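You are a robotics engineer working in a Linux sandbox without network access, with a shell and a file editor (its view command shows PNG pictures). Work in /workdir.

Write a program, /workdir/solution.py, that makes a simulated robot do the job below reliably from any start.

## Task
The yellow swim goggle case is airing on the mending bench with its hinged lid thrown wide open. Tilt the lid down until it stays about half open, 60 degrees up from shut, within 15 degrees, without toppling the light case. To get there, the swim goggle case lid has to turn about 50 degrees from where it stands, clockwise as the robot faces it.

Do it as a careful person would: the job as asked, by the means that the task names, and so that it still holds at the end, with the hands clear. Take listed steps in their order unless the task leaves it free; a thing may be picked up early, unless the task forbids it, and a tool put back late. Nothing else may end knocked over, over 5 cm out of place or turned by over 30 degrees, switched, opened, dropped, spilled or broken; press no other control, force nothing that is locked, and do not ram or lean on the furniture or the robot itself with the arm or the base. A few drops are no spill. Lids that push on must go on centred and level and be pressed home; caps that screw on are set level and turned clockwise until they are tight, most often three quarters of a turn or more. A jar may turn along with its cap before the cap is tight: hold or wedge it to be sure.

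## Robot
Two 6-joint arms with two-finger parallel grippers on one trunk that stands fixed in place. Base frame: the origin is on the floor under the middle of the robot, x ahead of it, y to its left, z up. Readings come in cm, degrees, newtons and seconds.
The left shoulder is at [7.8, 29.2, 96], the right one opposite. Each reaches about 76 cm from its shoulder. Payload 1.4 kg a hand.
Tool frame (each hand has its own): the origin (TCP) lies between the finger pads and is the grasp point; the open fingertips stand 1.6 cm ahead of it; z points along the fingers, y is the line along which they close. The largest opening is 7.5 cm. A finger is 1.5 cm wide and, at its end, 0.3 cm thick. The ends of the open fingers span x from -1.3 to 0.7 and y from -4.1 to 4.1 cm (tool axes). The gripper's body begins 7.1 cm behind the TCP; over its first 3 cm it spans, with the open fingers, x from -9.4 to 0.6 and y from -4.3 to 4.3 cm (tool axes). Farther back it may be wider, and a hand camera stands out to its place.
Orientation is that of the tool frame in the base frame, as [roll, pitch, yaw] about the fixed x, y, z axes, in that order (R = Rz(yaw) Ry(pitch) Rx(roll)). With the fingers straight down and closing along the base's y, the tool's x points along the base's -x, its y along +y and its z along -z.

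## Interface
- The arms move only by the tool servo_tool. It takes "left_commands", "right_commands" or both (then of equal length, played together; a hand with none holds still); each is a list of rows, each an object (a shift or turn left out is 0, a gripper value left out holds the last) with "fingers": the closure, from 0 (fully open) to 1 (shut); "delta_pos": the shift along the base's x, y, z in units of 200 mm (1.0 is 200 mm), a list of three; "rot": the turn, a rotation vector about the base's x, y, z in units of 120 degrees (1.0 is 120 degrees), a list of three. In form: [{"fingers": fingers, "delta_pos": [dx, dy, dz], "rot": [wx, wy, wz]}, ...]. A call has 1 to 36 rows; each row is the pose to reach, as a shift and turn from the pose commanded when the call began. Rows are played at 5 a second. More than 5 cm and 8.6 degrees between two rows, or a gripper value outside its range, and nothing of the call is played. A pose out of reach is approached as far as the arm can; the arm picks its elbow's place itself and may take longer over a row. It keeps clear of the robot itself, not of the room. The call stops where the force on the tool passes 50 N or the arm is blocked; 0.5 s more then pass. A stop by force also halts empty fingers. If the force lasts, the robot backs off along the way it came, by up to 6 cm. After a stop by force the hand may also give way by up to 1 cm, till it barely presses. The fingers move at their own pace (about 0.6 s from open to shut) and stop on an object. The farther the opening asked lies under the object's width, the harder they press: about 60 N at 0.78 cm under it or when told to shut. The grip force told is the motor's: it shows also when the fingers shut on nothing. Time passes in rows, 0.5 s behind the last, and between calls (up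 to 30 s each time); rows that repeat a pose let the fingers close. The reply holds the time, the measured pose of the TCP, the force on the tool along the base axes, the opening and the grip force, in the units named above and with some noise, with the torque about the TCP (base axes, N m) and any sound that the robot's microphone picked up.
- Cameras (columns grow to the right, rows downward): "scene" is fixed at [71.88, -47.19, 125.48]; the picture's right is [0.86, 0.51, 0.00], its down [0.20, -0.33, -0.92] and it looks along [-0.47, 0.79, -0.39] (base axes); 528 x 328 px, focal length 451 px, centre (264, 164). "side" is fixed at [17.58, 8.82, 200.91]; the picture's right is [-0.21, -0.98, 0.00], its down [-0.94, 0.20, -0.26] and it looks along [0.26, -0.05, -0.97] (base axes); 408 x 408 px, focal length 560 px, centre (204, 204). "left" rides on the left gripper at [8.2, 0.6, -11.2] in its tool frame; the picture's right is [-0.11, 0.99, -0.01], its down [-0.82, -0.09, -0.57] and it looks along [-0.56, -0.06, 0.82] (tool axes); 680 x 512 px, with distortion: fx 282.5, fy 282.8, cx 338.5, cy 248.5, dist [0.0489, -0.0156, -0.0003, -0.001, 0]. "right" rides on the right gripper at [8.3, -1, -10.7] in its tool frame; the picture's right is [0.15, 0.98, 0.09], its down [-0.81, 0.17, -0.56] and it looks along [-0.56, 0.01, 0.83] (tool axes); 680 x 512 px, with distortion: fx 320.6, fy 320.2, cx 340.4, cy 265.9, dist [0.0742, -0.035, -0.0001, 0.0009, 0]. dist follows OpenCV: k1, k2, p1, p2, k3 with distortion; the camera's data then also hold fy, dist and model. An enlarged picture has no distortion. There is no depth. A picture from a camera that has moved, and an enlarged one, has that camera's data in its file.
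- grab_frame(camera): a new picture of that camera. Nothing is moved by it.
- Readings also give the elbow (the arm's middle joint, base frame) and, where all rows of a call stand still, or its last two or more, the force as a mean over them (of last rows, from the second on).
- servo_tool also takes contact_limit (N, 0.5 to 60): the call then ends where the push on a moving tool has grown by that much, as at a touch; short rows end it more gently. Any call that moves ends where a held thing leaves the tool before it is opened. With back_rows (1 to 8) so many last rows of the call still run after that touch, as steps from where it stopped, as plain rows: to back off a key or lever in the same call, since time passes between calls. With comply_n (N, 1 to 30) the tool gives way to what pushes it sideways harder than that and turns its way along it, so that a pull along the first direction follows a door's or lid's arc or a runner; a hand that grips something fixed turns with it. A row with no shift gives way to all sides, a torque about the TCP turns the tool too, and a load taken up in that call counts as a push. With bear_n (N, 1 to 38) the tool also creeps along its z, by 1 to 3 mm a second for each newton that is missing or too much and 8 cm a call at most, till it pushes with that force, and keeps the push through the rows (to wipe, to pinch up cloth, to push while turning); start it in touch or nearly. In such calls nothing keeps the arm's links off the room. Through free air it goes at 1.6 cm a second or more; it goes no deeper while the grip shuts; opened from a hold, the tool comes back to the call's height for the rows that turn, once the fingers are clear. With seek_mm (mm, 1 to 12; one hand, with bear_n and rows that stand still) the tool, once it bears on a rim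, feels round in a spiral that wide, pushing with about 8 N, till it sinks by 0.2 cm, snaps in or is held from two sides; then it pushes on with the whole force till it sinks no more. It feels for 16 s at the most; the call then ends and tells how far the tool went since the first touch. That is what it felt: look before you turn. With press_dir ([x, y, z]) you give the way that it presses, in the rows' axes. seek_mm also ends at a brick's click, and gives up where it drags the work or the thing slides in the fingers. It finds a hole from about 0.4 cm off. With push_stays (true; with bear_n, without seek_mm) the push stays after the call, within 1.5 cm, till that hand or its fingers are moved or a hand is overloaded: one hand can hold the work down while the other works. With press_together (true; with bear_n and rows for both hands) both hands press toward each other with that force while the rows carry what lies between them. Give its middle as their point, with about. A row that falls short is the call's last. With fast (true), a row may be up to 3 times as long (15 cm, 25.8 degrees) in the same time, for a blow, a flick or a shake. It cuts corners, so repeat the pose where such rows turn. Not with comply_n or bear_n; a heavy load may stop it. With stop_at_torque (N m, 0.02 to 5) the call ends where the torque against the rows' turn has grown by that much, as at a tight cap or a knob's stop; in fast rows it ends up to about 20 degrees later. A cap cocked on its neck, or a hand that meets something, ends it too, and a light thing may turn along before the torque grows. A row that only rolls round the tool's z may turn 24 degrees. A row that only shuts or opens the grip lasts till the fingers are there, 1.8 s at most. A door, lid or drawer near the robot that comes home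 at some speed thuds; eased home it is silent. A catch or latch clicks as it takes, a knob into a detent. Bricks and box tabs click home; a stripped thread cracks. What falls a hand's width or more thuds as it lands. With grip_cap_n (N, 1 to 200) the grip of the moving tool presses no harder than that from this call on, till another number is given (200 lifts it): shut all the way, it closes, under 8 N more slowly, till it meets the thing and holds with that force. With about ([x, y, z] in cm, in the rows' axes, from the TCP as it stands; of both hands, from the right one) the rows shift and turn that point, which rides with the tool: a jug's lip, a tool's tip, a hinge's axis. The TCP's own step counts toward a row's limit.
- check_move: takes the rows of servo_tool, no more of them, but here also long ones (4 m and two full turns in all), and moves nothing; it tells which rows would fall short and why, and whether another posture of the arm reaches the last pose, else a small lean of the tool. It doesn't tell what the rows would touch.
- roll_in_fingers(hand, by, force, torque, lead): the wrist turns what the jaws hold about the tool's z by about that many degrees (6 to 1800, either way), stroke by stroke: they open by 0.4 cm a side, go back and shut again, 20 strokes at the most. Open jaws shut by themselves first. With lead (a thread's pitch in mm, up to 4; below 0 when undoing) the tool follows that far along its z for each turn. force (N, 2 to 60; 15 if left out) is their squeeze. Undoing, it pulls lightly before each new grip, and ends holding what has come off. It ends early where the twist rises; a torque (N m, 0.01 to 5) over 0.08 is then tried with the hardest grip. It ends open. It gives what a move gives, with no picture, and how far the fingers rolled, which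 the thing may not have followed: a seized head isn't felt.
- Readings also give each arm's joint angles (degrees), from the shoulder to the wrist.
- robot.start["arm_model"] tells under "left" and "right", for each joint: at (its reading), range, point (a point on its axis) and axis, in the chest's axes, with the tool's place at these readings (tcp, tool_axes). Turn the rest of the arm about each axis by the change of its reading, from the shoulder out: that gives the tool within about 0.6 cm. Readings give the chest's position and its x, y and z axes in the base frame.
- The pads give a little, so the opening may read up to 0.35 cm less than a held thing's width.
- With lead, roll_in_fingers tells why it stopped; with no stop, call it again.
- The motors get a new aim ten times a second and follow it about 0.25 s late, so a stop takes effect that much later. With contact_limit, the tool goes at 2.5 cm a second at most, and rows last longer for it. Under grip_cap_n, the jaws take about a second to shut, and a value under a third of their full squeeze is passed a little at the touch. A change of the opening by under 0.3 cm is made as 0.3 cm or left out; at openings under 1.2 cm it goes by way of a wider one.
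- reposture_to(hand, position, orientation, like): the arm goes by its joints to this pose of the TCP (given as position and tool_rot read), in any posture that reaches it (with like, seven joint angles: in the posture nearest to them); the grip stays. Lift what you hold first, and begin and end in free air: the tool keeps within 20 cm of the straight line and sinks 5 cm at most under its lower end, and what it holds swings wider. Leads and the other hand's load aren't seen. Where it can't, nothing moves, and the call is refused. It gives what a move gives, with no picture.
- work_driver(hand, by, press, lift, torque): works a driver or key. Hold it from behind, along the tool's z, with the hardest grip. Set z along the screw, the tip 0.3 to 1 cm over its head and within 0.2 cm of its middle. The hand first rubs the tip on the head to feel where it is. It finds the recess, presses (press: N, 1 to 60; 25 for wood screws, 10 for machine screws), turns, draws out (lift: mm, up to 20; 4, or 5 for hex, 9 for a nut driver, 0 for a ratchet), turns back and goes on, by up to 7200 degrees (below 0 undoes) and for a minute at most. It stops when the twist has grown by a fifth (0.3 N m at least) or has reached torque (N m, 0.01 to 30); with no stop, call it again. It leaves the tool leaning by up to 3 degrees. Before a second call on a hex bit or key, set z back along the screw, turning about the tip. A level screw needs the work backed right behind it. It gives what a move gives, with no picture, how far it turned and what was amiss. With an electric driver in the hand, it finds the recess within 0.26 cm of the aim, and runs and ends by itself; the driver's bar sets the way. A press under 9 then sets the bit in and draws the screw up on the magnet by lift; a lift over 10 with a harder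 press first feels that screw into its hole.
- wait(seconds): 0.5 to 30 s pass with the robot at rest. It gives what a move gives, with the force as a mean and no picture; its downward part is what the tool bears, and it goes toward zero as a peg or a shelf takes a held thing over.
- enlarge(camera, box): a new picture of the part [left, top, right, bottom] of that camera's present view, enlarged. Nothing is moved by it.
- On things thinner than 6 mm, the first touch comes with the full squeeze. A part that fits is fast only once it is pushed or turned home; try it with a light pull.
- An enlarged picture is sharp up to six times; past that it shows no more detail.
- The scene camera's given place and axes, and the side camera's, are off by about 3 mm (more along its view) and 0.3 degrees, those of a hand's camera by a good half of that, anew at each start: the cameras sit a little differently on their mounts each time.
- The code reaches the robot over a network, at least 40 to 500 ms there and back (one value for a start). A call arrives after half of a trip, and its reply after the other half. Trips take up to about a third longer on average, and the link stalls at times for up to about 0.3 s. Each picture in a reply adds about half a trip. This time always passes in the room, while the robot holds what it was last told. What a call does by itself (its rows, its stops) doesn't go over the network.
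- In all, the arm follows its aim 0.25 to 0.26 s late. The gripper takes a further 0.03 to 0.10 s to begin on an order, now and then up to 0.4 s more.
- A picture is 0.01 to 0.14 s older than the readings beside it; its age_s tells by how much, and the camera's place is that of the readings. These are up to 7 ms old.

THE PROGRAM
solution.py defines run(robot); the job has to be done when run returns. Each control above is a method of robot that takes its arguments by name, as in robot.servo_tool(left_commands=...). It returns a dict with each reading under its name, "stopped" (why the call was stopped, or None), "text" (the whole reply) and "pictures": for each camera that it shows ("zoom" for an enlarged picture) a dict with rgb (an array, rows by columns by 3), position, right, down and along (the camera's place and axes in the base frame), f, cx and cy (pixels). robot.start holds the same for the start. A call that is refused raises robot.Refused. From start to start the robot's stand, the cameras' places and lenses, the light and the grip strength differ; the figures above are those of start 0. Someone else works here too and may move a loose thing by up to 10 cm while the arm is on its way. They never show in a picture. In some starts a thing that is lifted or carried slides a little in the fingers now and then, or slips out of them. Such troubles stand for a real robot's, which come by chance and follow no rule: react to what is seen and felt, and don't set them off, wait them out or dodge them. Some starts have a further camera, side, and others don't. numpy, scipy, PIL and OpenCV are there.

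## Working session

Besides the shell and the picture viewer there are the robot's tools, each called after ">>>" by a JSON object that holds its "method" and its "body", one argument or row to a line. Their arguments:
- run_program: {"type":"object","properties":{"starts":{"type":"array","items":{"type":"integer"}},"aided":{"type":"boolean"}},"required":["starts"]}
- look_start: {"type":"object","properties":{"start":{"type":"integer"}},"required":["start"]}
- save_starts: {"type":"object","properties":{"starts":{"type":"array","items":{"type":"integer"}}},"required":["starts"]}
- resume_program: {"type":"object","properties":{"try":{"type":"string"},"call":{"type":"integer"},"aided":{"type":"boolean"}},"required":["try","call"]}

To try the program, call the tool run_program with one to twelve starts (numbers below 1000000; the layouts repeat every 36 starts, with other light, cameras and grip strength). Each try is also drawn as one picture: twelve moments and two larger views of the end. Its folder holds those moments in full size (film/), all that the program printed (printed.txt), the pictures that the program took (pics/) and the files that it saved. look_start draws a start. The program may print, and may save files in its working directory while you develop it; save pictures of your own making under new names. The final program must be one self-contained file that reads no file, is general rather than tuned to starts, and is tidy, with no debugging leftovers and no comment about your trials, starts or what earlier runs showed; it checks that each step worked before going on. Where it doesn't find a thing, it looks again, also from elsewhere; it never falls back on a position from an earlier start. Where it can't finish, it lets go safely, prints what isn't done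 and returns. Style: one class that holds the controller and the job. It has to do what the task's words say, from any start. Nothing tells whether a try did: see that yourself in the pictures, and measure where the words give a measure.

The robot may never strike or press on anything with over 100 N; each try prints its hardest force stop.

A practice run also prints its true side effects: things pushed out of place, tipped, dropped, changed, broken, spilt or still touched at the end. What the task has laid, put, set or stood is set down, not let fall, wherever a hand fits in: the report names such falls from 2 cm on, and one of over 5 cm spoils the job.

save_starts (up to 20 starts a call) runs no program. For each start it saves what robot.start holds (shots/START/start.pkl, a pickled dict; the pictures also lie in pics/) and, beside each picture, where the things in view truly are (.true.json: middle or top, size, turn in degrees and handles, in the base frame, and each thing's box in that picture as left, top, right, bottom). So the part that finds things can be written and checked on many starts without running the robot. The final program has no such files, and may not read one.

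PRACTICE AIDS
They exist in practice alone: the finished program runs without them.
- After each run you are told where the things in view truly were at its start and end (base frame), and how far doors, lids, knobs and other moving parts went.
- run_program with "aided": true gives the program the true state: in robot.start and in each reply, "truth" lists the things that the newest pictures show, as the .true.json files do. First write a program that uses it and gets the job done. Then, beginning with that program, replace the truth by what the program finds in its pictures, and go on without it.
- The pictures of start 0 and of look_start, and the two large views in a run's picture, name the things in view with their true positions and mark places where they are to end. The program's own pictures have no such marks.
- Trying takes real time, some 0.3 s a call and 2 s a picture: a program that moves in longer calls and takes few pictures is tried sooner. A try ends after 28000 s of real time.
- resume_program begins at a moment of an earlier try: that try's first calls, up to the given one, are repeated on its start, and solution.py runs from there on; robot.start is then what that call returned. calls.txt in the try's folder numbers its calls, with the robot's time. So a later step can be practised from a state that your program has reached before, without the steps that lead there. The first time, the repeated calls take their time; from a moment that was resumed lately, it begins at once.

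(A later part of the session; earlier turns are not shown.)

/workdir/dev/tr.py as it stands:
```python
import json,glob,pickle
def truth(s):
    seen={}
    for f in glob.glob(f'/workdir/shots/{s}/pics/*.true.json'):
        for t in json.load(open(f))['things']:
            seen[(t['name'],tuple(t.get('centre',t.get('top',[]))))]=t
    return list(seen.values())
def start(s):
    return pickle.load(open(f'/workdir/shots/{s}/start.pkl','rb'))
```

View /workdir/dev/m_scene.jpg

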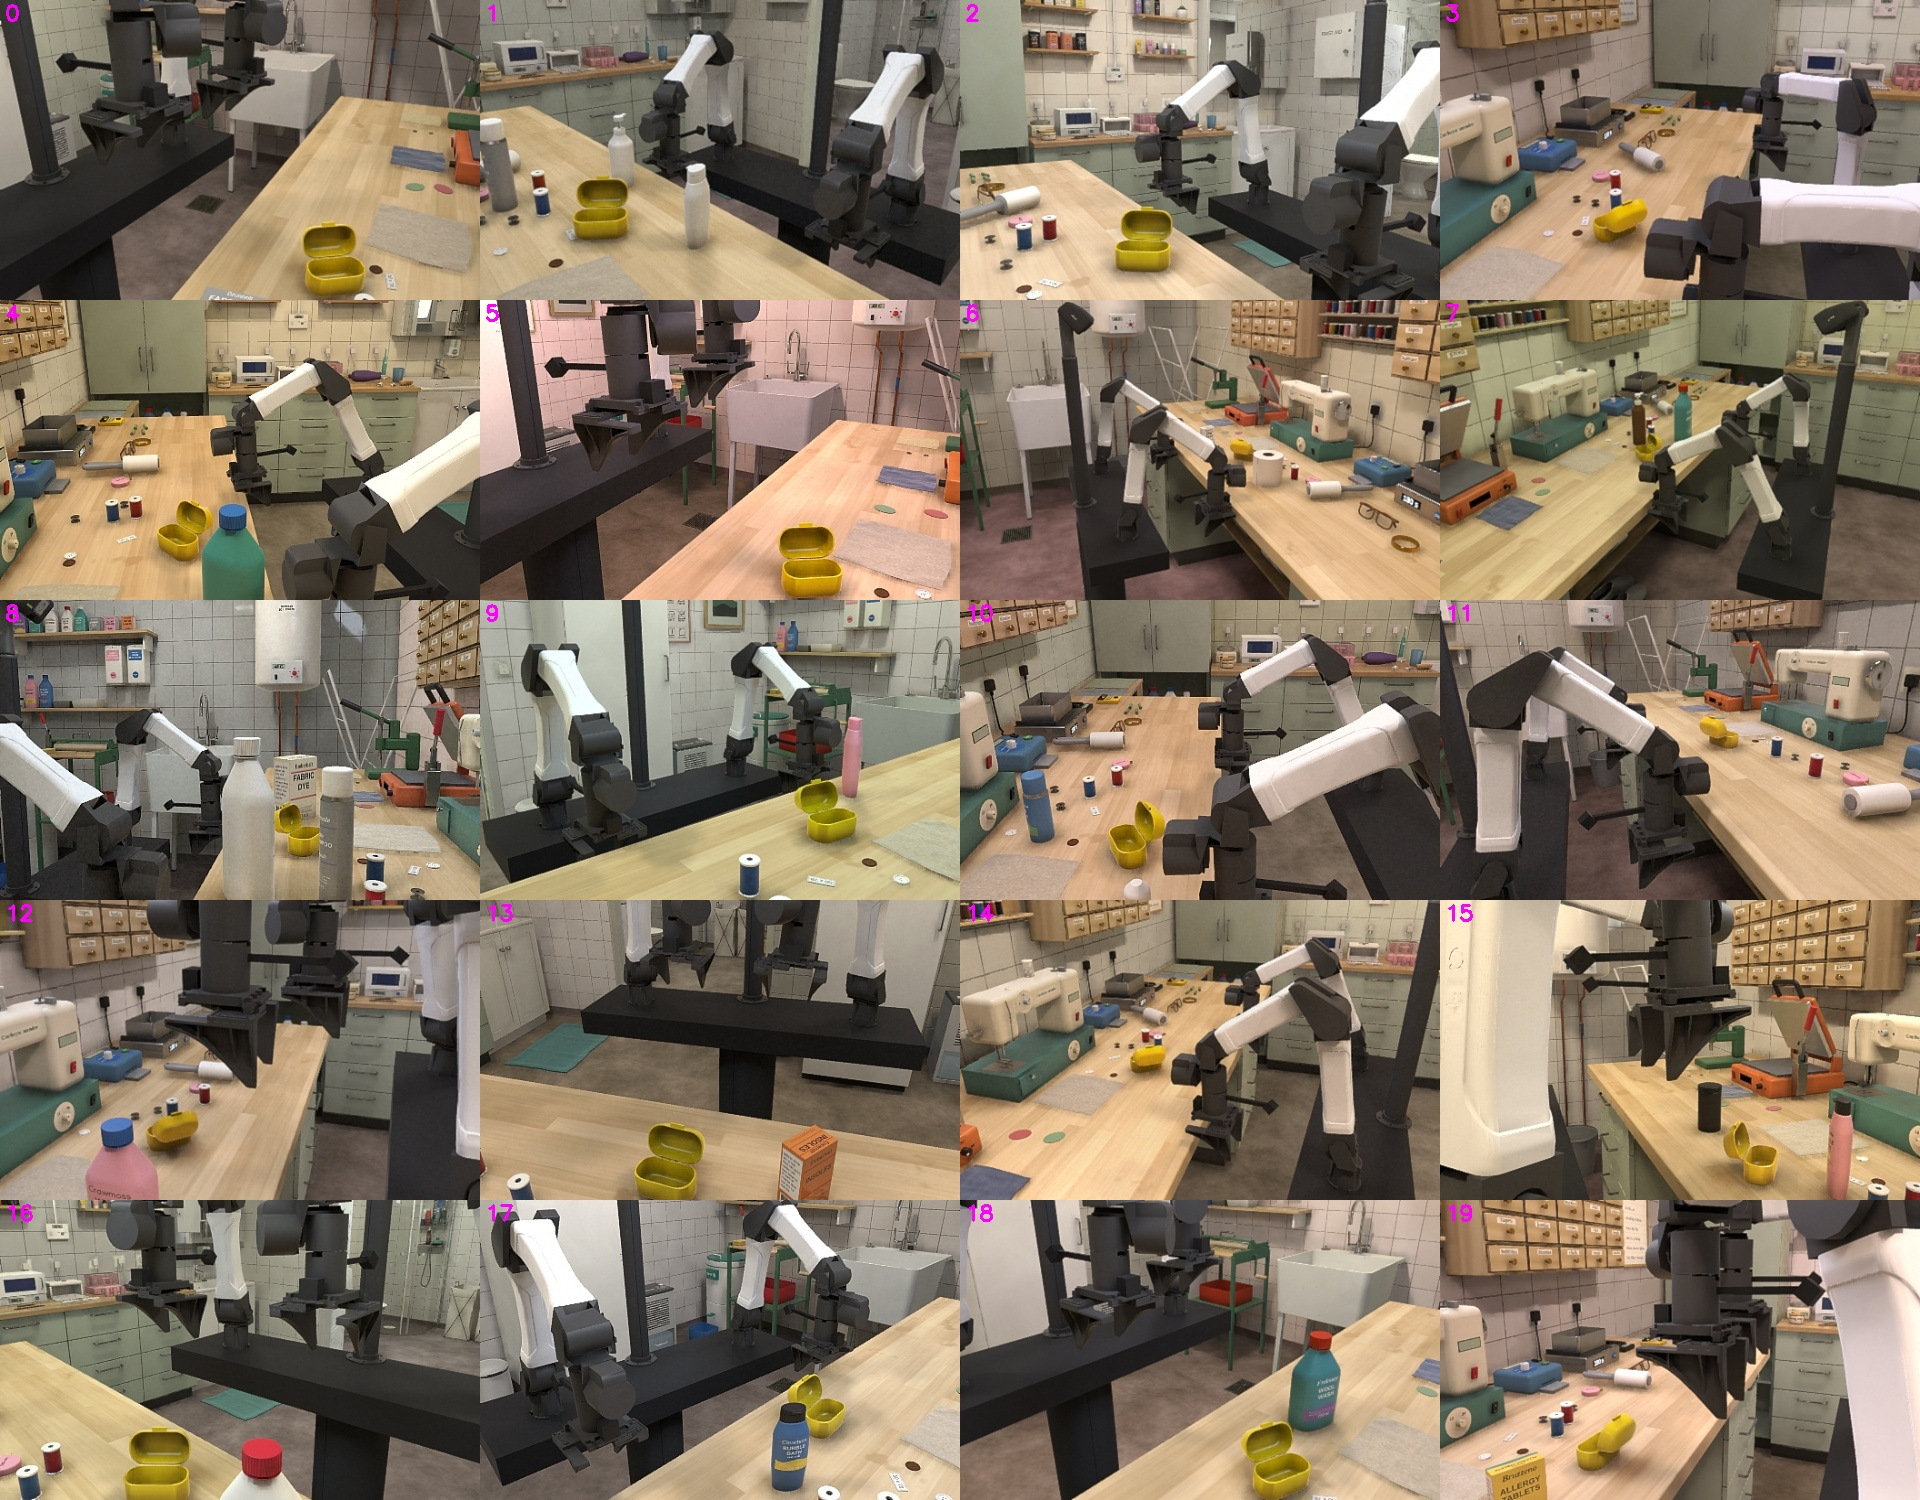

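View /workdir/dev/m_side.jpg

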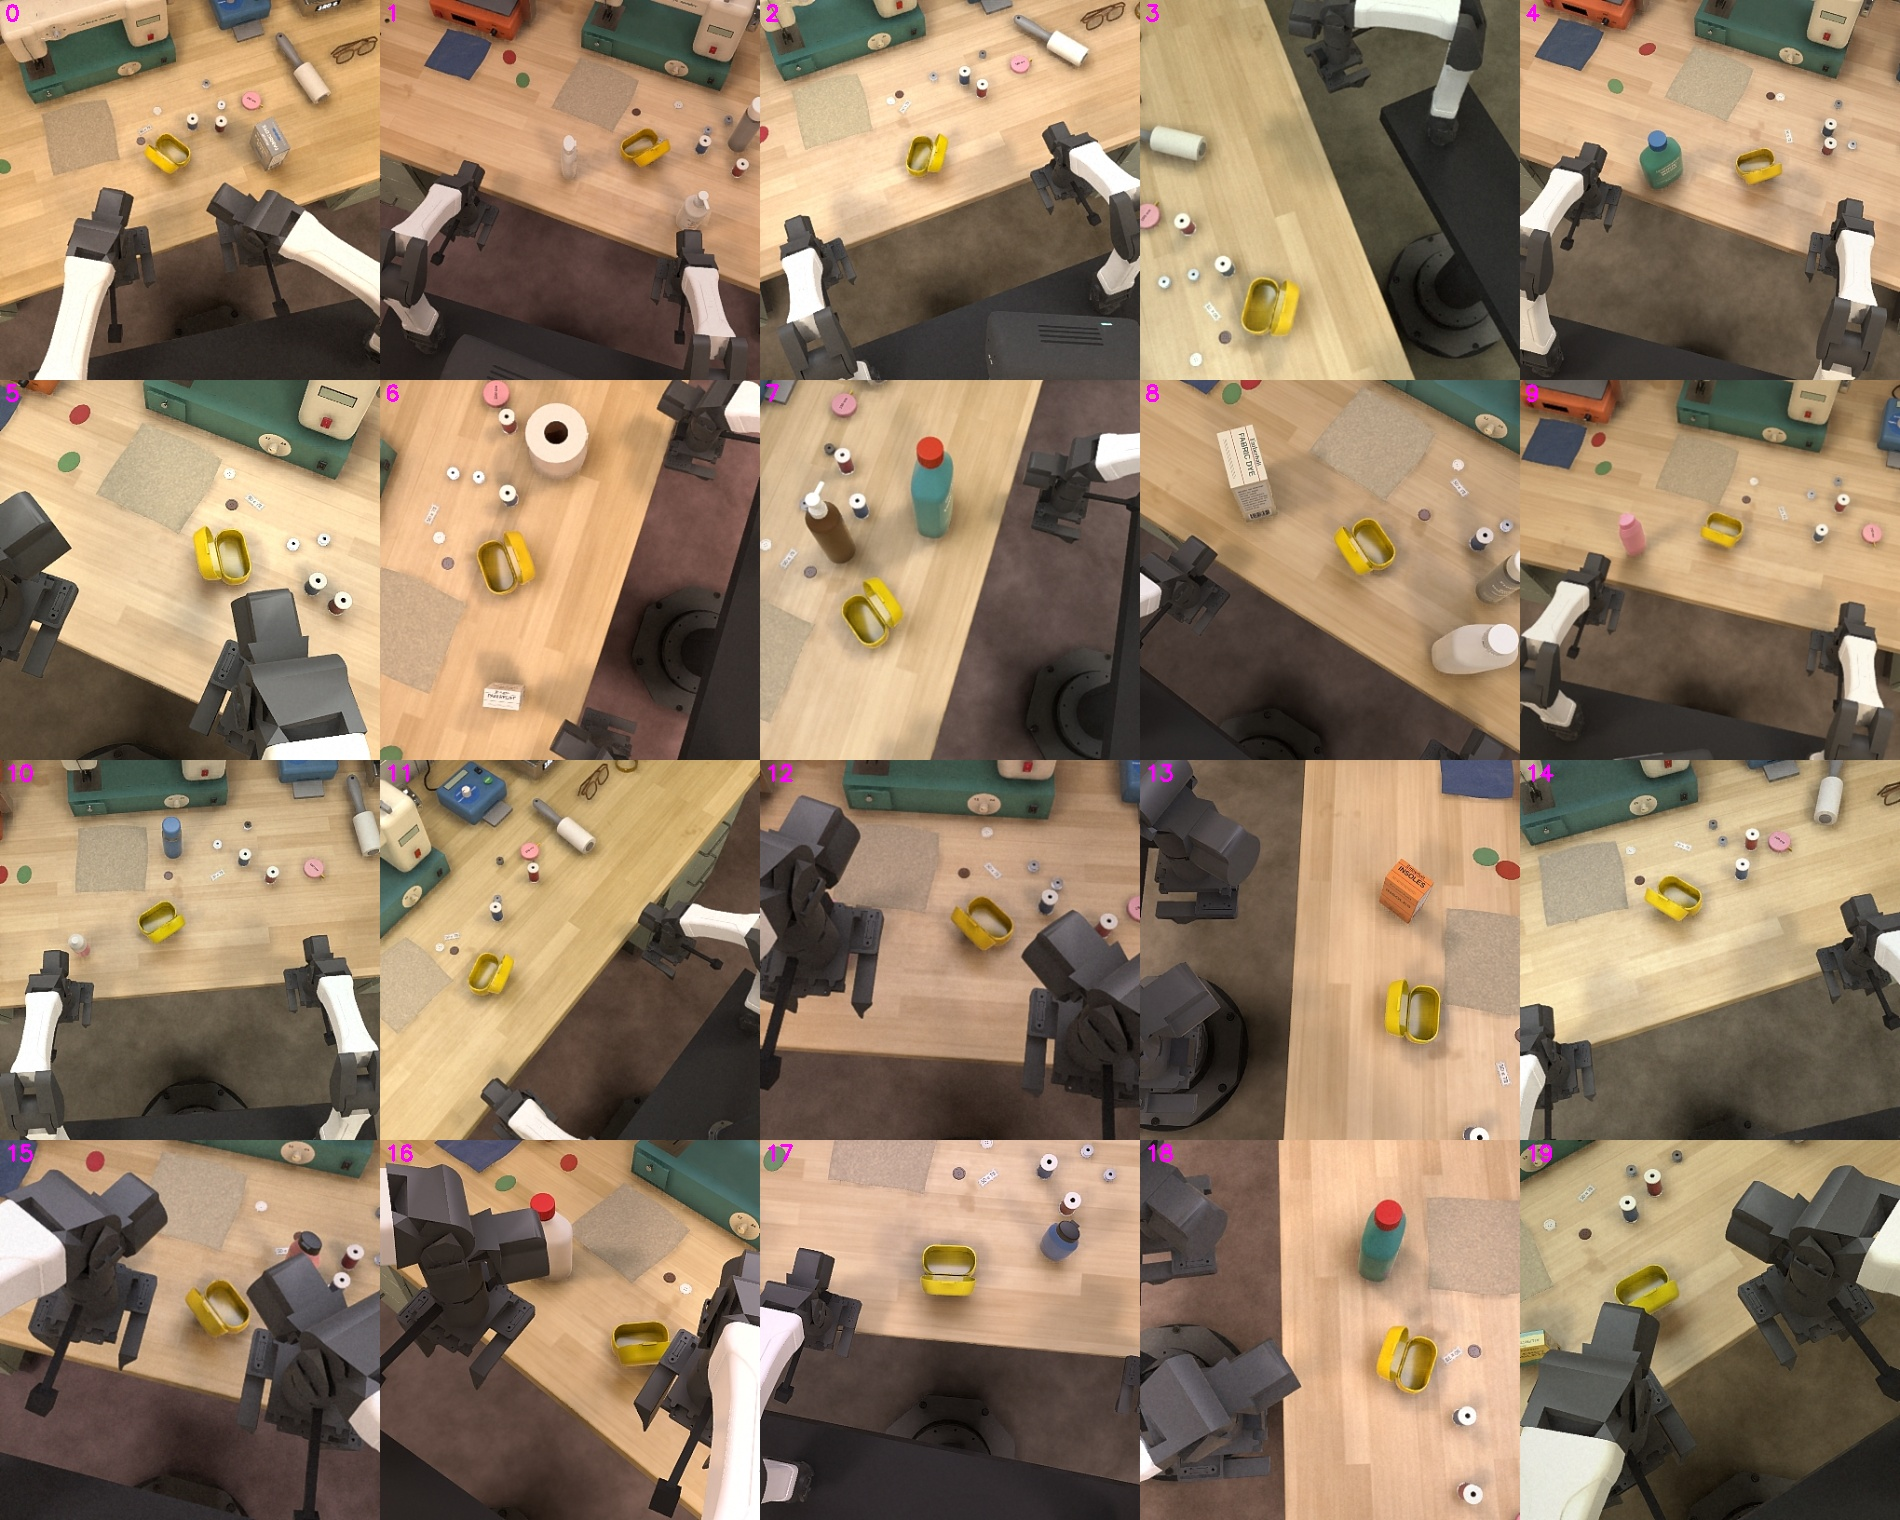

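```bash
cd /workdir; cat > solution.py <<'EOF'
import numpy as np, pickle
def proj(p,X):
    d=np.asarray(X,float)-p['position']
    return np.array([p['cx']+p['f']*(d@p['right'])/(d@p['along']),p['cy']+p['f']*(d@p['down'])/(d@p['along'])]),d@p['along']
def run(robot):
    s=robot.start
    print([a for a in dir(robot) if not a.startswith('_')])
    lid=[t for t in s['truth'] if t['name']=='swim goggle case lid'][0] if isinstance(s['truth'],list) else [t for t in s['truth']['things'] if t['name']=='swim goggle case lid'][0]
    print(lid)
    for cam in ('scene','side'):
        p=s['pictures'][cam]
        for X,rad in ((lid['pivot'],9),(np.array(s['right_position'])+[0,0,6],14)):
            c,z=proj(p,X); r=rad*p['f']/z
            H,W=p['rgb'].shape[:2]
            box=[int(max(0,c[0]-r)),int(max(0,c[1]-r)),int(min(W,c[0]+r)),int(min(H,c[1]+r))]
            try:
                o=robot.enlarge(camera=cam,box=box)
                print(box,list(o),{k:{a:(b if a!='rgb' else b.shape) for a,b in v.items()} for k,v in o['pictures'].items()})
            except robot.Refused as e: print('refused',e)
    o=robot.servo_tool(right_commands=[{'fingers':1,'delta_pos':[0,0,0.1]}]*4)
    print(o['text'],list(o),list(o['pictures']))
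    o=robot.grab_frame(camera='right'); print(o['text'])
    p=s['pictures']['scene']
    c,z=proj(p,np.array(s['right_position'])+[0,0,6]); r=12*p['f']/z
    o=robot.enlarge(camera='scene',box=[int(max(0,c[0]-r)),int(max(0,c[1]-r)),int(c[0]+r),int(c[1]+r)])
    o=robot.check_move(right_commands=[{'delta_pos':[1,0,0.1]},{'delta_pos':[3,0,0.1]}]); print(o)
    o=robot.check_move(right_commands=[{'delta_pos':[0.1,0,0.1]}]); print(o['text'])
EOF
```

```text
(no output)
```

>>> {"method": "run_program", "body": {
  "starts": [0],
  "aided": true
}}

```text
start 0: the program ran to its end; ended at 4 s after 9 calls; force stops 0; side effects: none; picture: runs/002_start0/film.png
truly, at the start (base frame, cm): swim goggle case lid middle [55.6, 7.5, 87.1], turned to 110.0 degrees (shut 0.0, open 110.0); fabric dye box middle [54.1, -18.1, 87.4], turned 14.0 degrees; swim goggle case middle [58.7, 3.7, 83.5], turned 39.0 degrees; thread spool middle [62.6, -8.8, 84.1], turned -157.0 degrees; coat button middle [63.4, 10.8, 81.8], turned -156.0 degrees; thread spool middle [64.6, -2.3, 84.1], turned 179.0 degrees; size tab middle [66.1, 9.2, 81.8], turned -71.0 degrees
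truly, at the end (base frame, cm): swim goggle case lid middle [55.6, 7.5, 87.1], turned to 110.0 degrees (shut 0.0, open 110.0); fabric dye box middle [54.1, -18.1, 87.4], turned 14.0 degrees; swim goggle case middle [58.7, 3.7, 83.5], turned 39.0 degrees; thread spool middle [62.6, -8.8, 84.1], turned -157.0 degrees; coat button middle [63.4, 10.8, 81.8], turned -156.0 degrees; thread spool middle [64.6, -2.3, 84.1], turned 179.0 degrees; size tab middle [66.1, 9.2, 81.8], turned -71.0 degrees
truly, parts that move: swim goggle case lid turns from 0 (shut) to 110 (open) degrees: 110 at the start, 110 to 110 on the way, 110 at the end
 [12.91, -23.51, 121.3]
right hand out of reach, approached as far as the arm can: row 1 (row 1: joint 4 at its end (1 is at the shoulder); short by 1.2 cm and 0.0 degrees)
right joints allow a turn about the tool's z of: [70.0, -10.0]
chest position: [0.0, -0.0, 96.02]
chest axes: [[1.0, 0.0, 0.0], [0.0, 1.0, 0.0], [0.0, 0.0, 1.0]] ['stopped', 'text', 't', 'left_position', 'left_tool_rot', 'left_ft_force', 'left_moment', 'left_gripper_width', 'left_finger_force', 'left_joint angles', 'left_elbow', 'right_position', 'right_tool_rot', 'right_ft_force', 'right_moment', 'right_gripper_width', 'right_finger_force', 'right_joint angles', 'right_elbow', 'right hand out of reach, approached as far as the arm can', "right joints allow a turn about the tool's z of", 'chest position', 'chest axes', 'truth', 'pictures'] []
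taken
{'stopped': None, 'text': 'right hand would fall short: row 1, 2 (row 1: joint 4 at its end (1 is at the shoulder); short by 19.2 cm and 0.0 degrees; no clear posture reaches the last pose from here)', 'right hand would fall short': 'row 1, 2 (row 1: joint 4 at its end (1 is at the shoulder); short by 19.2 cm and 0.0 degrees; no clear posture reaches the last pose from here)', 'truth': [{'name': 'swim goggle case lid', 'centre': [55.6, 7.5, 87.1], 'handles': [[55.8, 7.3, 90.1]], 'moves': 'turns', 'axis': [-0.78, -0.63, 0.0], 'pivot': [57.1, 5.6, 85.2], 'now': 110.0, 'shut_open': [0.0, 110.0]}, {'name': 'fabric dye box', 'centre': [54.1, -18.1, 87.4], 'size': [8.3, 4.6, 11.4], 'yaw': 14.0, 'tilt': 0, 'foot_top_z': [81.7, 93.1]}, {'name': 'swim goggle case', 'centre': [58.7, 3.7, 83.5], 'size': [8.8, 4.9, 3.5], 'yaw': 39.0, 'tilt': 0, 'foot_top_z': [81.7, 85.2]}, {'name': 'thread spool', 'centre': [62.6, -8.8, 84.1], 'size': [2.8, 2.8, 4.7], 'yaw': -157.0, 'tilt': 0, 'foot_top_z': [81.7, 86.4]}, {'name': 'coat button', 'centre': [63.4, 10.8, 81.8], 'size': [2.2, 2.1, 0.3], 'yaw': -156.0, 'tilt': 0, 'foot_top_z': [81.7, 82.0]}, {'name': 'thread spool', 'centre': [64.6, -2.3, 84.1], 'size': [2.8, 2.8, 4.7], 'yaw': 179.0, 'tilt': 0, 'foot_top_z': [81.7, 86.4]}, {'name': 'size tab', 'centre': [66.1, 9.2, 81.8], 'size': [3.7, 1.5, 0.1], 'yaw': -71.0, 'tilt': 0, 'foot_top_z': [81.7, 81.8]}], 'pictures': {}}
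right hand would fall short: row 1 (row 1: joint 4 at its end (1 is at the shoulder); short by 2.7 cm and 0.0 degrees; no clear posture reaches the last pose from here; it does with the tool turned by [15.0, 0.0, 0.0] degrees about the base axes)
```

```bash
cd /workdir; ls -R runs/002_start0; cut -c1-700 runs/002_start0/printed.txt | head -50; cat runs/002_start0/calls.txt; cat > dev/mont.py <<'EOF'
import sys,cv2,numpy as np
def mont(files,out,h=500,n=3):
    ims=[]
    for f in files:
        im=cv2.imread(f) if isinstance(f,str) else f
        s=h/max(im.shape[0],im.shape[1]/1.33); im=cv2.resize(im,None,fx=s,fy=s,interpolation=cv2.INTER_AREA if s<1 else cv2.INTER_CUBIC)
        if isinstance(f,str): cv2.putText(im,'/'.join(f.split('/')[-3:]),(5,18),0,0.5,(255,0,255),1)
        ims.append(im)
    W=max(i.shape[1] for i in ims);H=max(i.shape[0] for i in ims)
    ims=[cv2.copyMakeBorder(i,0,H-i.shape[0],0,W-i.shape[1],0) for i in ims]
    while len(ims)%n: ims.append(ims[0]*0)
    cv2.imwrite(out,np.vstack([np.hstack(ims[i:i+n]) for i in range(0,len(ims),n)]))
if __name__=='__main__':
    mont(sys.argv[4:],sys.argv[1],int(sys.argv[2]),int(sys.argv[3]))
EOF
python3 dev/mont.py dev/m.jpg 480 3 $(ls runs/002_start0/pics/*.png | grep -v 000_)
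```

```text
runs/002_start0:
calls.txt
film
film.png
pics
printed.txt
solution.py

runs/002_start0/film:
00_0s.png
01_0s.png
02_0s.png
03_0s.png
04_0s.png
05_0s.png
06_4s.png
07_4s.png
08_4s.png
09_4s.png
10_4s.png
11_4s.png

runs/002_start0/pics:
000_left.json
000_left.png
000_right.json
000_right.png
000_scene.json
000_scene.png
000_side.json
000_side.png
001_zoom.json
001_zoom.png
002_zoom.json
002_zoom.png
003_zoom.json
003_zoom.png
004_zoom.json
004_zoom.png
006_right.json
006_right.png
007_zoom.json
007_zoom.png
['Refused', 'start']
{'name': 'swim goggle case lid', 'centre': [55.6, 7.5, 87.1], 'handles': [[55.8, 7.3, 90.1]], 'moves': 'turns', 'axis': [-0.78, -0.63, 0.0], 'pivot': [57.1, 5.6, 85.2], 'now': 110.0, 'shut_open': [0.0, 110.0]}
[300, 218, 426, 328] ['stopped', 'text', '2.98 times; it has an f, cx and cy of its own', 'truth', 'pictures'] {'zoom': {'position': array([ 71.88, -47.19, 125.48]), 'right': array([0.8599, 0.5104, 0.    ]), 'down': array([ 0.1968, -0.3316, -0.9227]), 'along': array([-0.4709,  0.7934, -0.3856]), 'f': 1343.6, 'cx': -31.2, 'cy': -161.0, 'age_s': 0.062, 'rgb': (328, 528, 3)}}
[24, 14, 232, 222] ['stopped', 'text', '1.58 times; it has an f, cx and cy of its own', 'truth', 'pictures'] {'zoom': {'position': array([ 71.88, -47.19, 125.48]), 'right': array([0.8599, 0.5104, 0.    ]), 'down': array([ 0.1968, -0.3316, -0.9227]), 'along': array([-0.4709,  0.7934, -0.3856]), 'f': 710.5, 'cx': 416.3, 'cy': 236.5, 'age_s': 0.077, 'rgb': (328, 528, 3)}}
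[139, 127, 221, 210] ['stopped', 'text', '4.92 times; it has an f, cx and cy of its own', 'truth', 'pictures'] {'zoom': {'position': array([ 17.58,   8.82, 200.91]), 'right': array([-0.2085, -0.978 ,  0.    ]), 'down': array([-0.9439,  0.2012, -0.262 ]), 'along': array([ 0.2562, -0.0546, -0.9651]), 'f': 2755.2, 'cx': 322.0, 'cy': 378.5, 'age_s': 0.091, 'rgb': (408, 408, 3)}}
[197, 198, 366, 366] ['stopped', 'text', '2.41 times; it has an f, cx and cy of its own', 'truth', 'pictures'] {'zoom': {'position': array([ 17.58,   8.82, 200.91]), 'right': array([-0.2085, -0.978 ,  0.    ]), 'down': array([-0.9439,  0.2012, -0.262 ]), 'along': array([ 0.2562, -0.0546, -0.9651]), 'f': 1353.1, 'cx': 16.9, 'cy': 15.7, 'age_s': 0.049, 'rgb': (408, 408, 3)}}
t: 2.5
left_position: [27.76, 18.45, 101.6]
left_tool_rot: [-179.5, 0.0, 180.0]
left_ft_force: [-0.1, 0.3, -0.6]
left_moment: [0.02, 0.0, 0.02]
left_gripper_width: 7.5
left_finger_force: 0.2
left_joint angles: [23.6, 3.3, 0.0, 93.0, 83.6, 89.6, 23.5]
left_elbow: [9.2, 28.59, 122.4]
right_position: [26.35, -6.33, 102.29]
right_tool_rot: [179.6, -0.2, -179.8]
right_ft_force: [-0.5, -0.3, -0.9]
right_moment: [0.05, 0.0, -0.03]
right_gripper_width: 0.0
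right_finger_force: 45.3
right_joint angles: [43.5, 16.5, 0.0, 75.9, 87.5, 89.6, 43.4]
right_elbow: [12.91, -23.51, 121.3]
right hand out of reach, approached as far as the arm can: row 1 (row 1: joint 4 at its end (1 is at the shoulder); short by 1.2 cm and 0.0 degrees)
right joints allow a turn about the tool's z of: [70.0, -10.0]
chest position: [0.0, -0.0, 96.02]
chest axes: [[1.0, 0.0, 0.0], [0.0, 1.0, 0.0], [0.0, 0.0, 1.0]] ['stopped', 'text', 't', 'left_position', 'left_tool_rot', 'left_ft_force', 'left_moment', 'left_gripper_width', 'left_finger_force', 'left_joint angles', 'left_elbow', 'right_position', 'right_tool_rot', 'right_ft_force', 'right_moment', 'right_gripper_width', 'right_finger_force', 'right_joint angles', 'right_elbow', 'right hand out of reach, approached as far as the arm can', "right joints allow a turn about the tool's z of", 'chest position', 'chest axes', 'truth', 'pictures'] []
taken
{'stopped': None, 'text': 'right hand would fall short: row 1, 2 (row 1: joint 4 at its end (1 is at the shoulder); short by 19.2 cm and 0.0 degrees; no clear posture reaches the last pose from here)', 'right hand would fall short': 'row 1, 2 (row 1: joint 4 at its end (1 is at the shoulder); short by 19.2 cm and 0.0 degrees; no clear posture reaches the last pose from here)', 'truth': [{'name': 'swim goggle case lid', 'centre': [55.6, 7.5, 87.1], 'handles': [[55.8, 7.3, 90.1]], 'moves': 'turns', 'axis': [-0.78, -0.63, 0.0], 'pivot': [57.1, 5.6, 85.2], 'now': 110.0, 'shut_open': [0.0, 110.0]}, {'name': 'fabric dye box', 'centre': [54.1, -18.1, 87.4], 'size': [8.3, 4.6, 11.4], 'yaw': 14.0, 't
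right hand would fall short: row 1 (row 1: joint 4 at its end (1 is at the shoulder); short by 2.7 cm and 0.0 degrees; no clear posture reaches the last pose from here; it does with the tool turned by [15.0, 0.0, 0.0] degrees about the base axes)
1 0.2 s enlarge
2 0.4 s enlarge
3 0.7 s enlarge
4 1.0 s enlarge
5 2.5 s servo_tool
6 2.6 s grab_frame
7 2.9 s enlarge
8 3.2 s check_move
9 3.4 s check_move
```

View /workdir/dev/m.jpg

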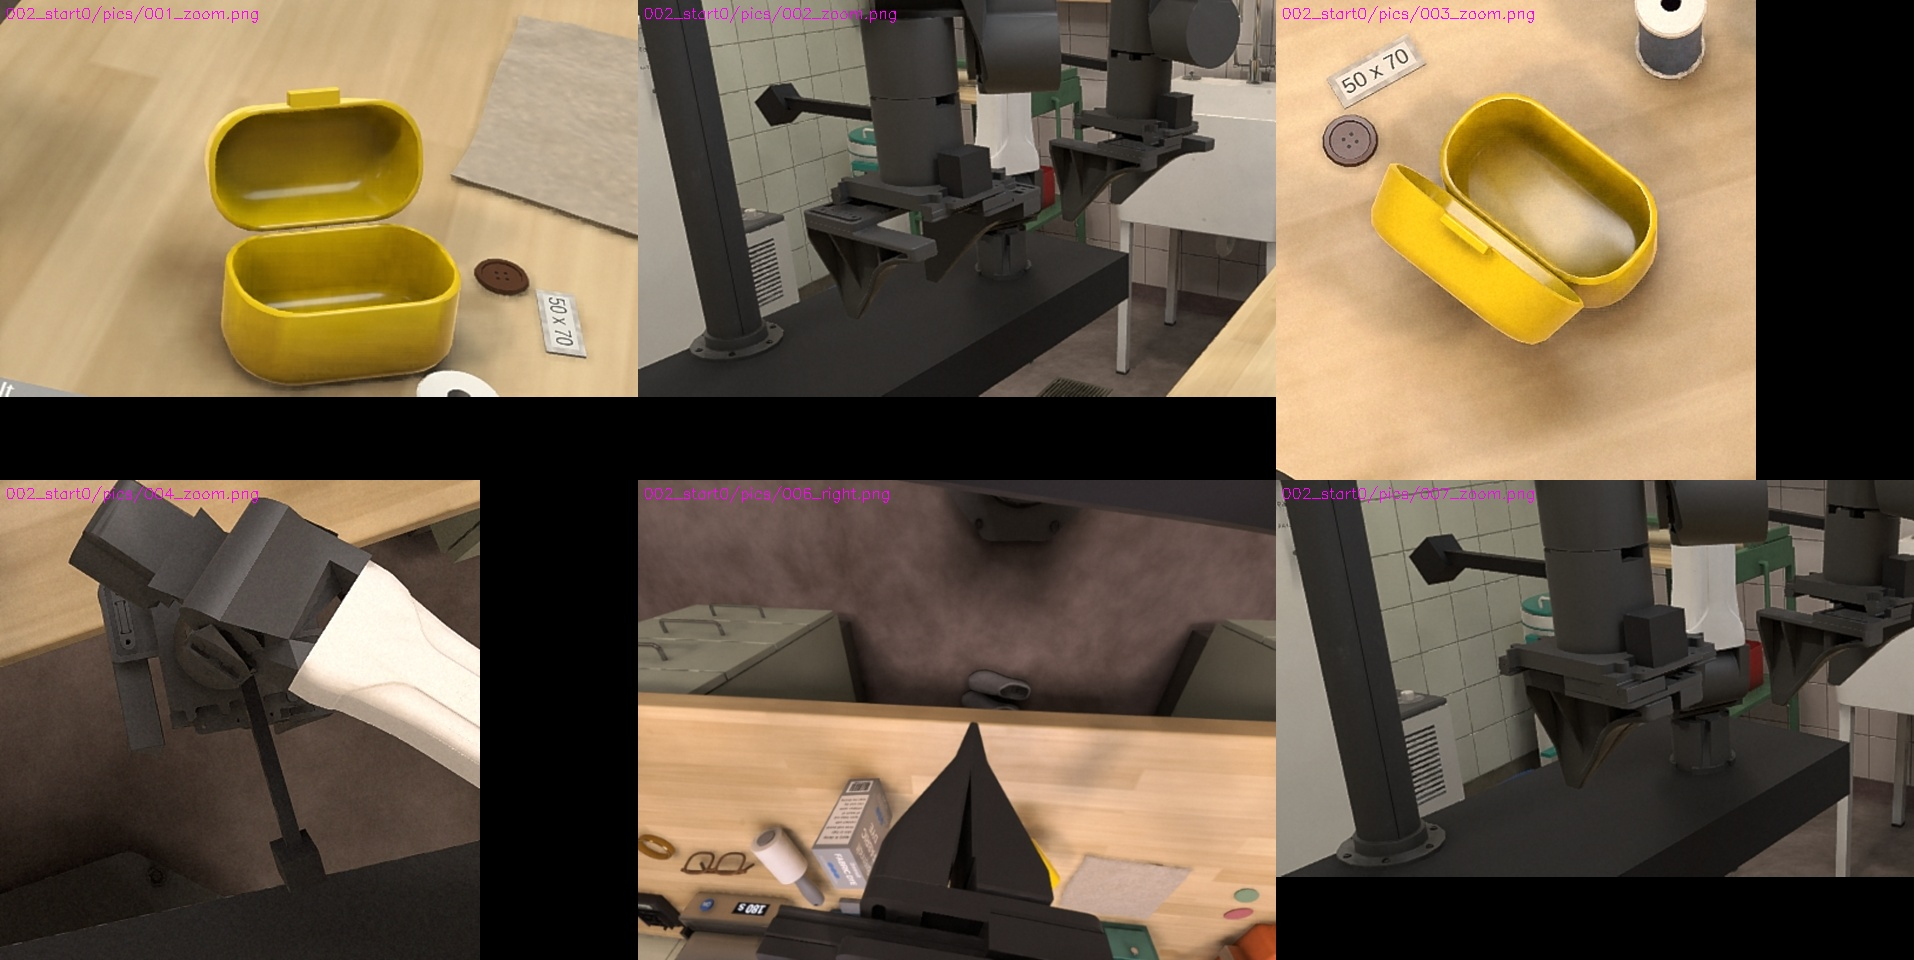

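```bash
cd /workdir; cat > dev/kin.py <<'EOF'
import numpy as np
from scipy.spatial.transform import Rotation as Rot
from scipy.optimize import least_squares
J=[0,1,3,4,5,6]
class Arm:
    def __init__(s,start,hand):
        m=start['arm_model'][hand]; C=np.array(start['chest axes']).T; c=np.array(start['chest position'])
        s.q0=np.array(m['at'])[J]; s.rng=np.array(m['range'])[J]
        s.pt=np.array(m['point'])[J]@C.T+c; s.ax=np.array(m['axis'])[J]@C.T
        s.tcp=C@np.array(m['tcp'])+c; s.R=Rot.from_matrix(C@np.array(m['tool_axes']).T).as_matrix()
    def fk(s,q):
        R=np.eye(3);t=np.zeros(3);P=[]
        Rs=Rot.from_rotvec(s.ax*np.radians(np.asarray(q)-s.q0)[:,None]).as_matrix()
        for p,Ri in zip(s.pt,Rs):
            P.append(R@p+t); t=t+R@(p-Ri@p); R=R@Ri
        return R@s.tcp+t,R@s.R,np.array(P)
    def ik(s,p,R,q=None,margin=2):
        def f(q):
            a,b,_=s.fk(q); return np.r_[a-p,20*Rot.from_matrix(b@R.T).as_rotvec()]
        lo,hi=s.rng[:,0]+margin,s.rng[:,1]-margin
        r=least_squares(f,np.clip(s.q0 if q is None else q,lo+.01,hi-.01),bounds=(lo,hi))
        return r.x,np.linalg.norm(r.fun)
def aim(az,dip,roll=0):
    return (Rot.from_euler('z',az,degrees=True)*Rot.from_euler('y',90+dip,degrees=True)*Rot.from_euler('z',roll,degrees=True)).as_matrix()
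EOF
cd dev; python3 -c "
from tr import *; from kin import *
np.set_printoptions(precision=1,suppress=True)
d=start(1)
print(d['right_joint angles'],d['left_joint angles'])
A=Arm(d,'right')
for q in ([0,0,90,0,90,0],[0,0,90,88,90,0],[0,0,90,0,120,0],[0,0,90,0,90,30]):
    p,R,P=A.fk(q); print(q,p,R.T.round(2).tolist());print(P)
print(aim(0,90).T.round(2))
for p in ([66,0,106],[45,0,106],[45,0,84],[66,0,84],[30,-30,115],[40,-30,125]):
  for dip in (0,20,40,60,80):
    az=np.degrees(np.arctan2(p[1]+30,p[0]-6))
    q,e=A.ik(np.array(p),aim(az,dip)); print(p,dip,q,round(e,1))
"

```

```text
[10.9, 7.7, 0.0, 118.7, 53.5, 89.8, 10.9] [0.3, 7.8, 0.0, 118.4, 53.4, 89.6, -0.2]
[0, 0, 90, 0, 90, 0] [ 56.5 -30.  124. ] [[0.0, -0.0, -1.0], [-0.0, 1.0, -0.0], [1.0, 0.0, 0.0]]
[[  6.  -30.   91.9]
 [  8.  -30.   96. ]
 [  8.  -30.  122.4]
 [ 32.5 -30.  128.4]
 [ 39.9 -30.  132.3]
 [ 43.4 -30.  128.4]]
[0, 0, 90, 88, 90, 0] [ 28.9 -30.  104.2] [[-1.0, 0.0, -0.03], [-0.0, 1.0, 0.0], [0.03, 0.0, -1.0]]
[[  6.  -30.   91.9]
 [  8.  -30.   96. ]
 [  8.  -30.  122.4]
 [ 32.5 -30.  128.4]
 [ 36.7 -30.  121.1]
 [ 32.8 -30.  117.5]]
[0, 0, 90, 0, 120, 0] [ 54.3 -38.3 124. ] [[0.0, -0.0, -1.0], [0.5, 0.87, 0.0], [0.87, -0.5, 0.0]]
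[[  6.  -30.   91.9]
 [  8.  -30.   96. ]
 [  8.  -30.  122.4]
 [ 32.5 -30.  128.4]
 [ 39.9 -30.  132.3]
 [ 42.9 -31.8 128.4]]
[0, 0, 90, 0, 90, 30] [ 56.5 -27.8 124.6] [[-0.0, 0.5, -0.87], [-0.0, 0.87, 0.5], [1.0, 0.0, 0.0]]
[[  6.  -30.   91.9]
 [  8.  -30.   96. ]
 [  8.  -30.  122.4]
 [ 32.5 -30.  128.4]
 [ 39.9 -30.  132.3]
 [ 43.4 -30.  128.4]]
[[-1.  0. -0.]
 [ 0.  1.  0.]
 [ 0.  0. -1.]]
[66, 0, 106] 0 [ 26.6  39.   78.8 -27.8  90.    0. ] 0.0
[66, 0, 106] 20 [26.6 46.6 47.6 15.8 90.  -0. ] 0.0
[66, 0, 106] 40 [26.6 60.6 13.8 47.6 90.  -0. ] 3.7
[66, 0, 106] 60 [26.6 59.8 13.8 56.6 90.  -0. ] 9.0
[66, 0, 106] 80 [26.6 59.5 13.8 64.8 90.  -0. ] 14.4
[45, 0, 106] 0 [ 37.5   2.2 129.9 -42.1  90.    0. ] 0.0
[45, 0, 106] 20 [ 37.5   2.7 110.2  -2.9  90.   -0. ] 0.0
[45, 0, 106] 40 [37.5 14.6 81.8 33.7 90.  -0. ] 0.0
[45, 0, 106] 60 [37.5 41.9 29.8 78.2 90.  -0. ] 0.0
[45, 0, 106] 80 [37.6 45.2 27.2 86.  90.  -0. ] 5.1
[45, 0, 84] 0 [ 37.5  43.4 136.8 -86.   90.   -0. ] 1.6
[45, 0, 84] 20 [ 37.5  31.9 132.9 -54.8  90.   -0. ] 0.0
[45, 0, 84] 40 [ 37.5  28.3 116.1 -14.4  90.   -0. ] 0.0
[45, 0, 84] 60 [37.5 37.  90.3 22.7 90.  -0. ] 0.0
[45, 0, 84] 80 [37.6 57.4 50.5 62.1 90.  -0. ] 0.0
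[66, 0, 84] 0 [ 26.6  65.4  85.7 -61.2  90.    0. ] 0.0
[66, 0, 84] 20 [ 26.6  58.9  76.7 -25.5  90.   -0. ] 0.0
[66, 0, 84] 40 [26.6 68.1 42.5 19.4 90.  -0. ] 0.0
[66, 0, 84] 60 [26.6 79.9 13.8 47.4 90.  -0. ] 4.1
[66, 0, 84] 80 [26.6 79.1 13.8 56.4 90.  -0. ] 9.4
[30, -30, 115] 0 [  0.  -65.3 139.7  15.6  90.    0. ] 0.0
[30, -30, 115] 20 [  0.  -49.2 119.   40.2  90.    0. ] 0.0
[30, -30, 115] 40 [  0.  -31.2  97.8  63.4  90.    0. ] 0.0
[30, -30, 115] 60 [  0.  -12.2  76.1  86.   90.    0. ] 0.0
[30, -30, 115] 80 [ 0.  -8.4 80.2 86.  90.   0. ] 5.5
[40, -30, 125] 0 [  0.  -33.4 110.4  13.   90.    0. ] 0.0
[40, -30, 125] 20 [  0.  -18.3  81.9  46.5  90.    0. ] 0.0
[40, -30, 125] 40 [ 0.   7.6 37.  85.4 90.   0. ] 0.0
[40, -30, 125] 60 [ 0.   7.  43.9 86.  90.   0. ] 5.6
[40, -30, 125] 80 [ 0.   6.7 50.8 86.  90.  -0. ] 11.3
```

```bash
cd /workdir; cat > dev/base.py <<'EOF'
class Base:
    def __init__(s,robot):
        s.r=robot; s.st=robot.start; s.arm={h:Arm(s.st,h) for h in ('left','right')}
        s.cmd={h:s.pose(h) for h in s.arm}; s.cams=dict(robot.start['pictures']); s.truth=robot.start.get('truth')
    def pose(s,h):
        return np.array(s.st[h+'_position'],float),Rot.from_euler('xyz',s.st[h+'_tool_rot'],degrees=True).as_matrix()
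    def path(s,h,poses,fingers=1,step=2.5,turn=6,**kw):
        pts=[];p0,R0=s.cmd[h]
        for p,R in poses:
            w=Rot.from_matrix(R@R0.T).as_rotvec()
            n=int(np.ceil(max(np.linalg.norm(p-p0)/step,np.degrees(np.linalg.norm(w))/turn,1)))
            pts+=[(p0+(p-p0)*k/n,Rot.from_rotvec(w*k/n).as_matrix()@R0) for k in range(1,n+1)]
            p0,R0=p,R
        for i in range(0,len(pts),36):
            p0,R0=s.cmd[h]
            rows=[{'fingers':fingers,'delta_pos':((p-p0)/20).tolist(),'rot':(Rot.from_matrix(R@R0.T).as_rotvec(degrees=True)/120).tolist()} for p,R in pts[i:i+36]]
            s.st=s.r.servo_tool(**{h+'_commands':rows},**kw); s.cmd[h]=pts[i:i+36][-1]
            p,R=s.pose(h)
            ex=[l for l in s.st['text'].split('\n') if not l.startswith(('left_','right_','chest','t:')) and 'allow a turn' not in l]
            print(h,'t',s.st['t'],'cmd',s.cmd[h][0].round(1),'err',(p-s.cmd[h][0]).round(2),Rot.from_matrix(R@s.cmd[h][1].T).as_rotvec(degrees=True).round(1),'F',s.st[h+'_ft_force'],s.st[h+'_joint angles'],s.st['stopped'],ex)
            if s.st['stopped']: s.cmd[h]=(p,R); return False
        return True
    def zoom(s,cam,X,rad):
        p=s.cams[cam]; d=np.asarray(X,float)-p['position']; z=d@p['along']
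        c=np.array([p['cx']+p['f']*(d@p['right'])/z,p['cy']+p['f']*(d@p['down'])/z]); r=rad*p['f']/z
        H,W=p['rgb'].shape[:2]
        o=s.r.enlarge(camera=cam,box=[int(max(0,c[0]-r)),int(max(0,c[1]-r)),int(min(W,c[0]+r)),int(min(H,c[1]+r))])
        s.truth=o.get('truth'); return o['pictures']['zoom']
    def tr(s,T=None):
        T=T or s.st['truth']
        return ([t for t in T if t['name']=='swim goggle case lid']+[{}])[0],([t for t in T if t['name']=='swim goggle case']+[{}])[0]
EOF
cat > dev/exp1.py <<'EOF'
def run(robot):
    b=Base(robot); l,c=b.tr()
    a=np.array(l['axis']); front=np.degrees(np.arctan2(a[0],-a[1]))
    h='right' if front>0 else 'left'; sg=1 if h=='left' else -1
    piv=np.array(l['pivot'])
    for cam in ('scene','side'): b.zoom(cam,piv,9)
    o='left' if h=='right' else 'right'
    p,R=b.cmd[o]
    if abs(p[1])<24: b.path(o,[(np.array([28,-sg*28,p[2]]),R)],fingers=0)
    p,R=b.cmd[h]
    az=np.clip(front,-10,10); dip=30
    z=max(piv[2]+8,100)
    b.path(h,[(np.array([min(p[0],32),p[1],100.]),aim(0,85)),(np.array([32,p[1],z]),aim(0,45)),(np.array([34,sg*10,z]),aim(-sg*20,40))])
    for cam in ('scene','side'): b.zoom(cam,piv,9)
    l,c=b.tr(b.truth); print(l,c)
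    a=np.array(l['axis']); piv=np.array(l['pivot']); f=np.array([-a[1],a[0],0]); f/=np.linalg.norm(f); up=np.array([0,0,1.])
    W=np.linalg.norm(np.array(l['handles'][0])-piv)-0.45
    R=aim(az,dip)
    def at(th,al,n):
        t=np.radians(th)
        return piv+al*(f*np.cos(t)+up*np.sin(t))+n*(-f*np.sin(t)+up*np.cos(t))-1.6*R[:,2]
    pre=at(l['now'],0.75*W,0.5*W)-f*3
    b.path(h,[(np.array([pre[0]-6,pre[1],z]),R),(pre+[0,0,3],R)])
    off=b.cmd[h][0]-b.pose(h)[0]
    b.path(h,[(pre+off,R)],step=1)
    off=b.cmd[h][0]-b.pose(h)[0]
    b.path(h,[(pre+off,R)],step=1)
    for cam in ('scene','side'): b.zoom(cam,piv,9)
    robot.grab_frame(camera=h)
    for th in (120,110,100,90,80,70,60):
        off=b.cmd[h][0]-b.pose(h)[0]
        b.path(h,[(at(th,0.75*W,0.5*W)+off,R)],step=0.25)
        l,c=b.tr(); print('   TH',th,'now',l.get('now'),c.get('centre'),c.get('tilt'),c.get('yaw'))
        if th in (100,80,60):
            for cam in ('scene','side'): b.zoom(cam,piv,9)
            robot.grab_frame(camera=h)
    b.path(h,[(b.cmd[h][0]-f*4+up*3,R)],step=1)
    for cam in ('scene','side'): b.zoom(cam,piv,9)
    print(b.tr(b.truth))
EOF
cat dev/kin.py dev/base.py dev/exp1.py > solution.py
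```

```text
(no output)
```

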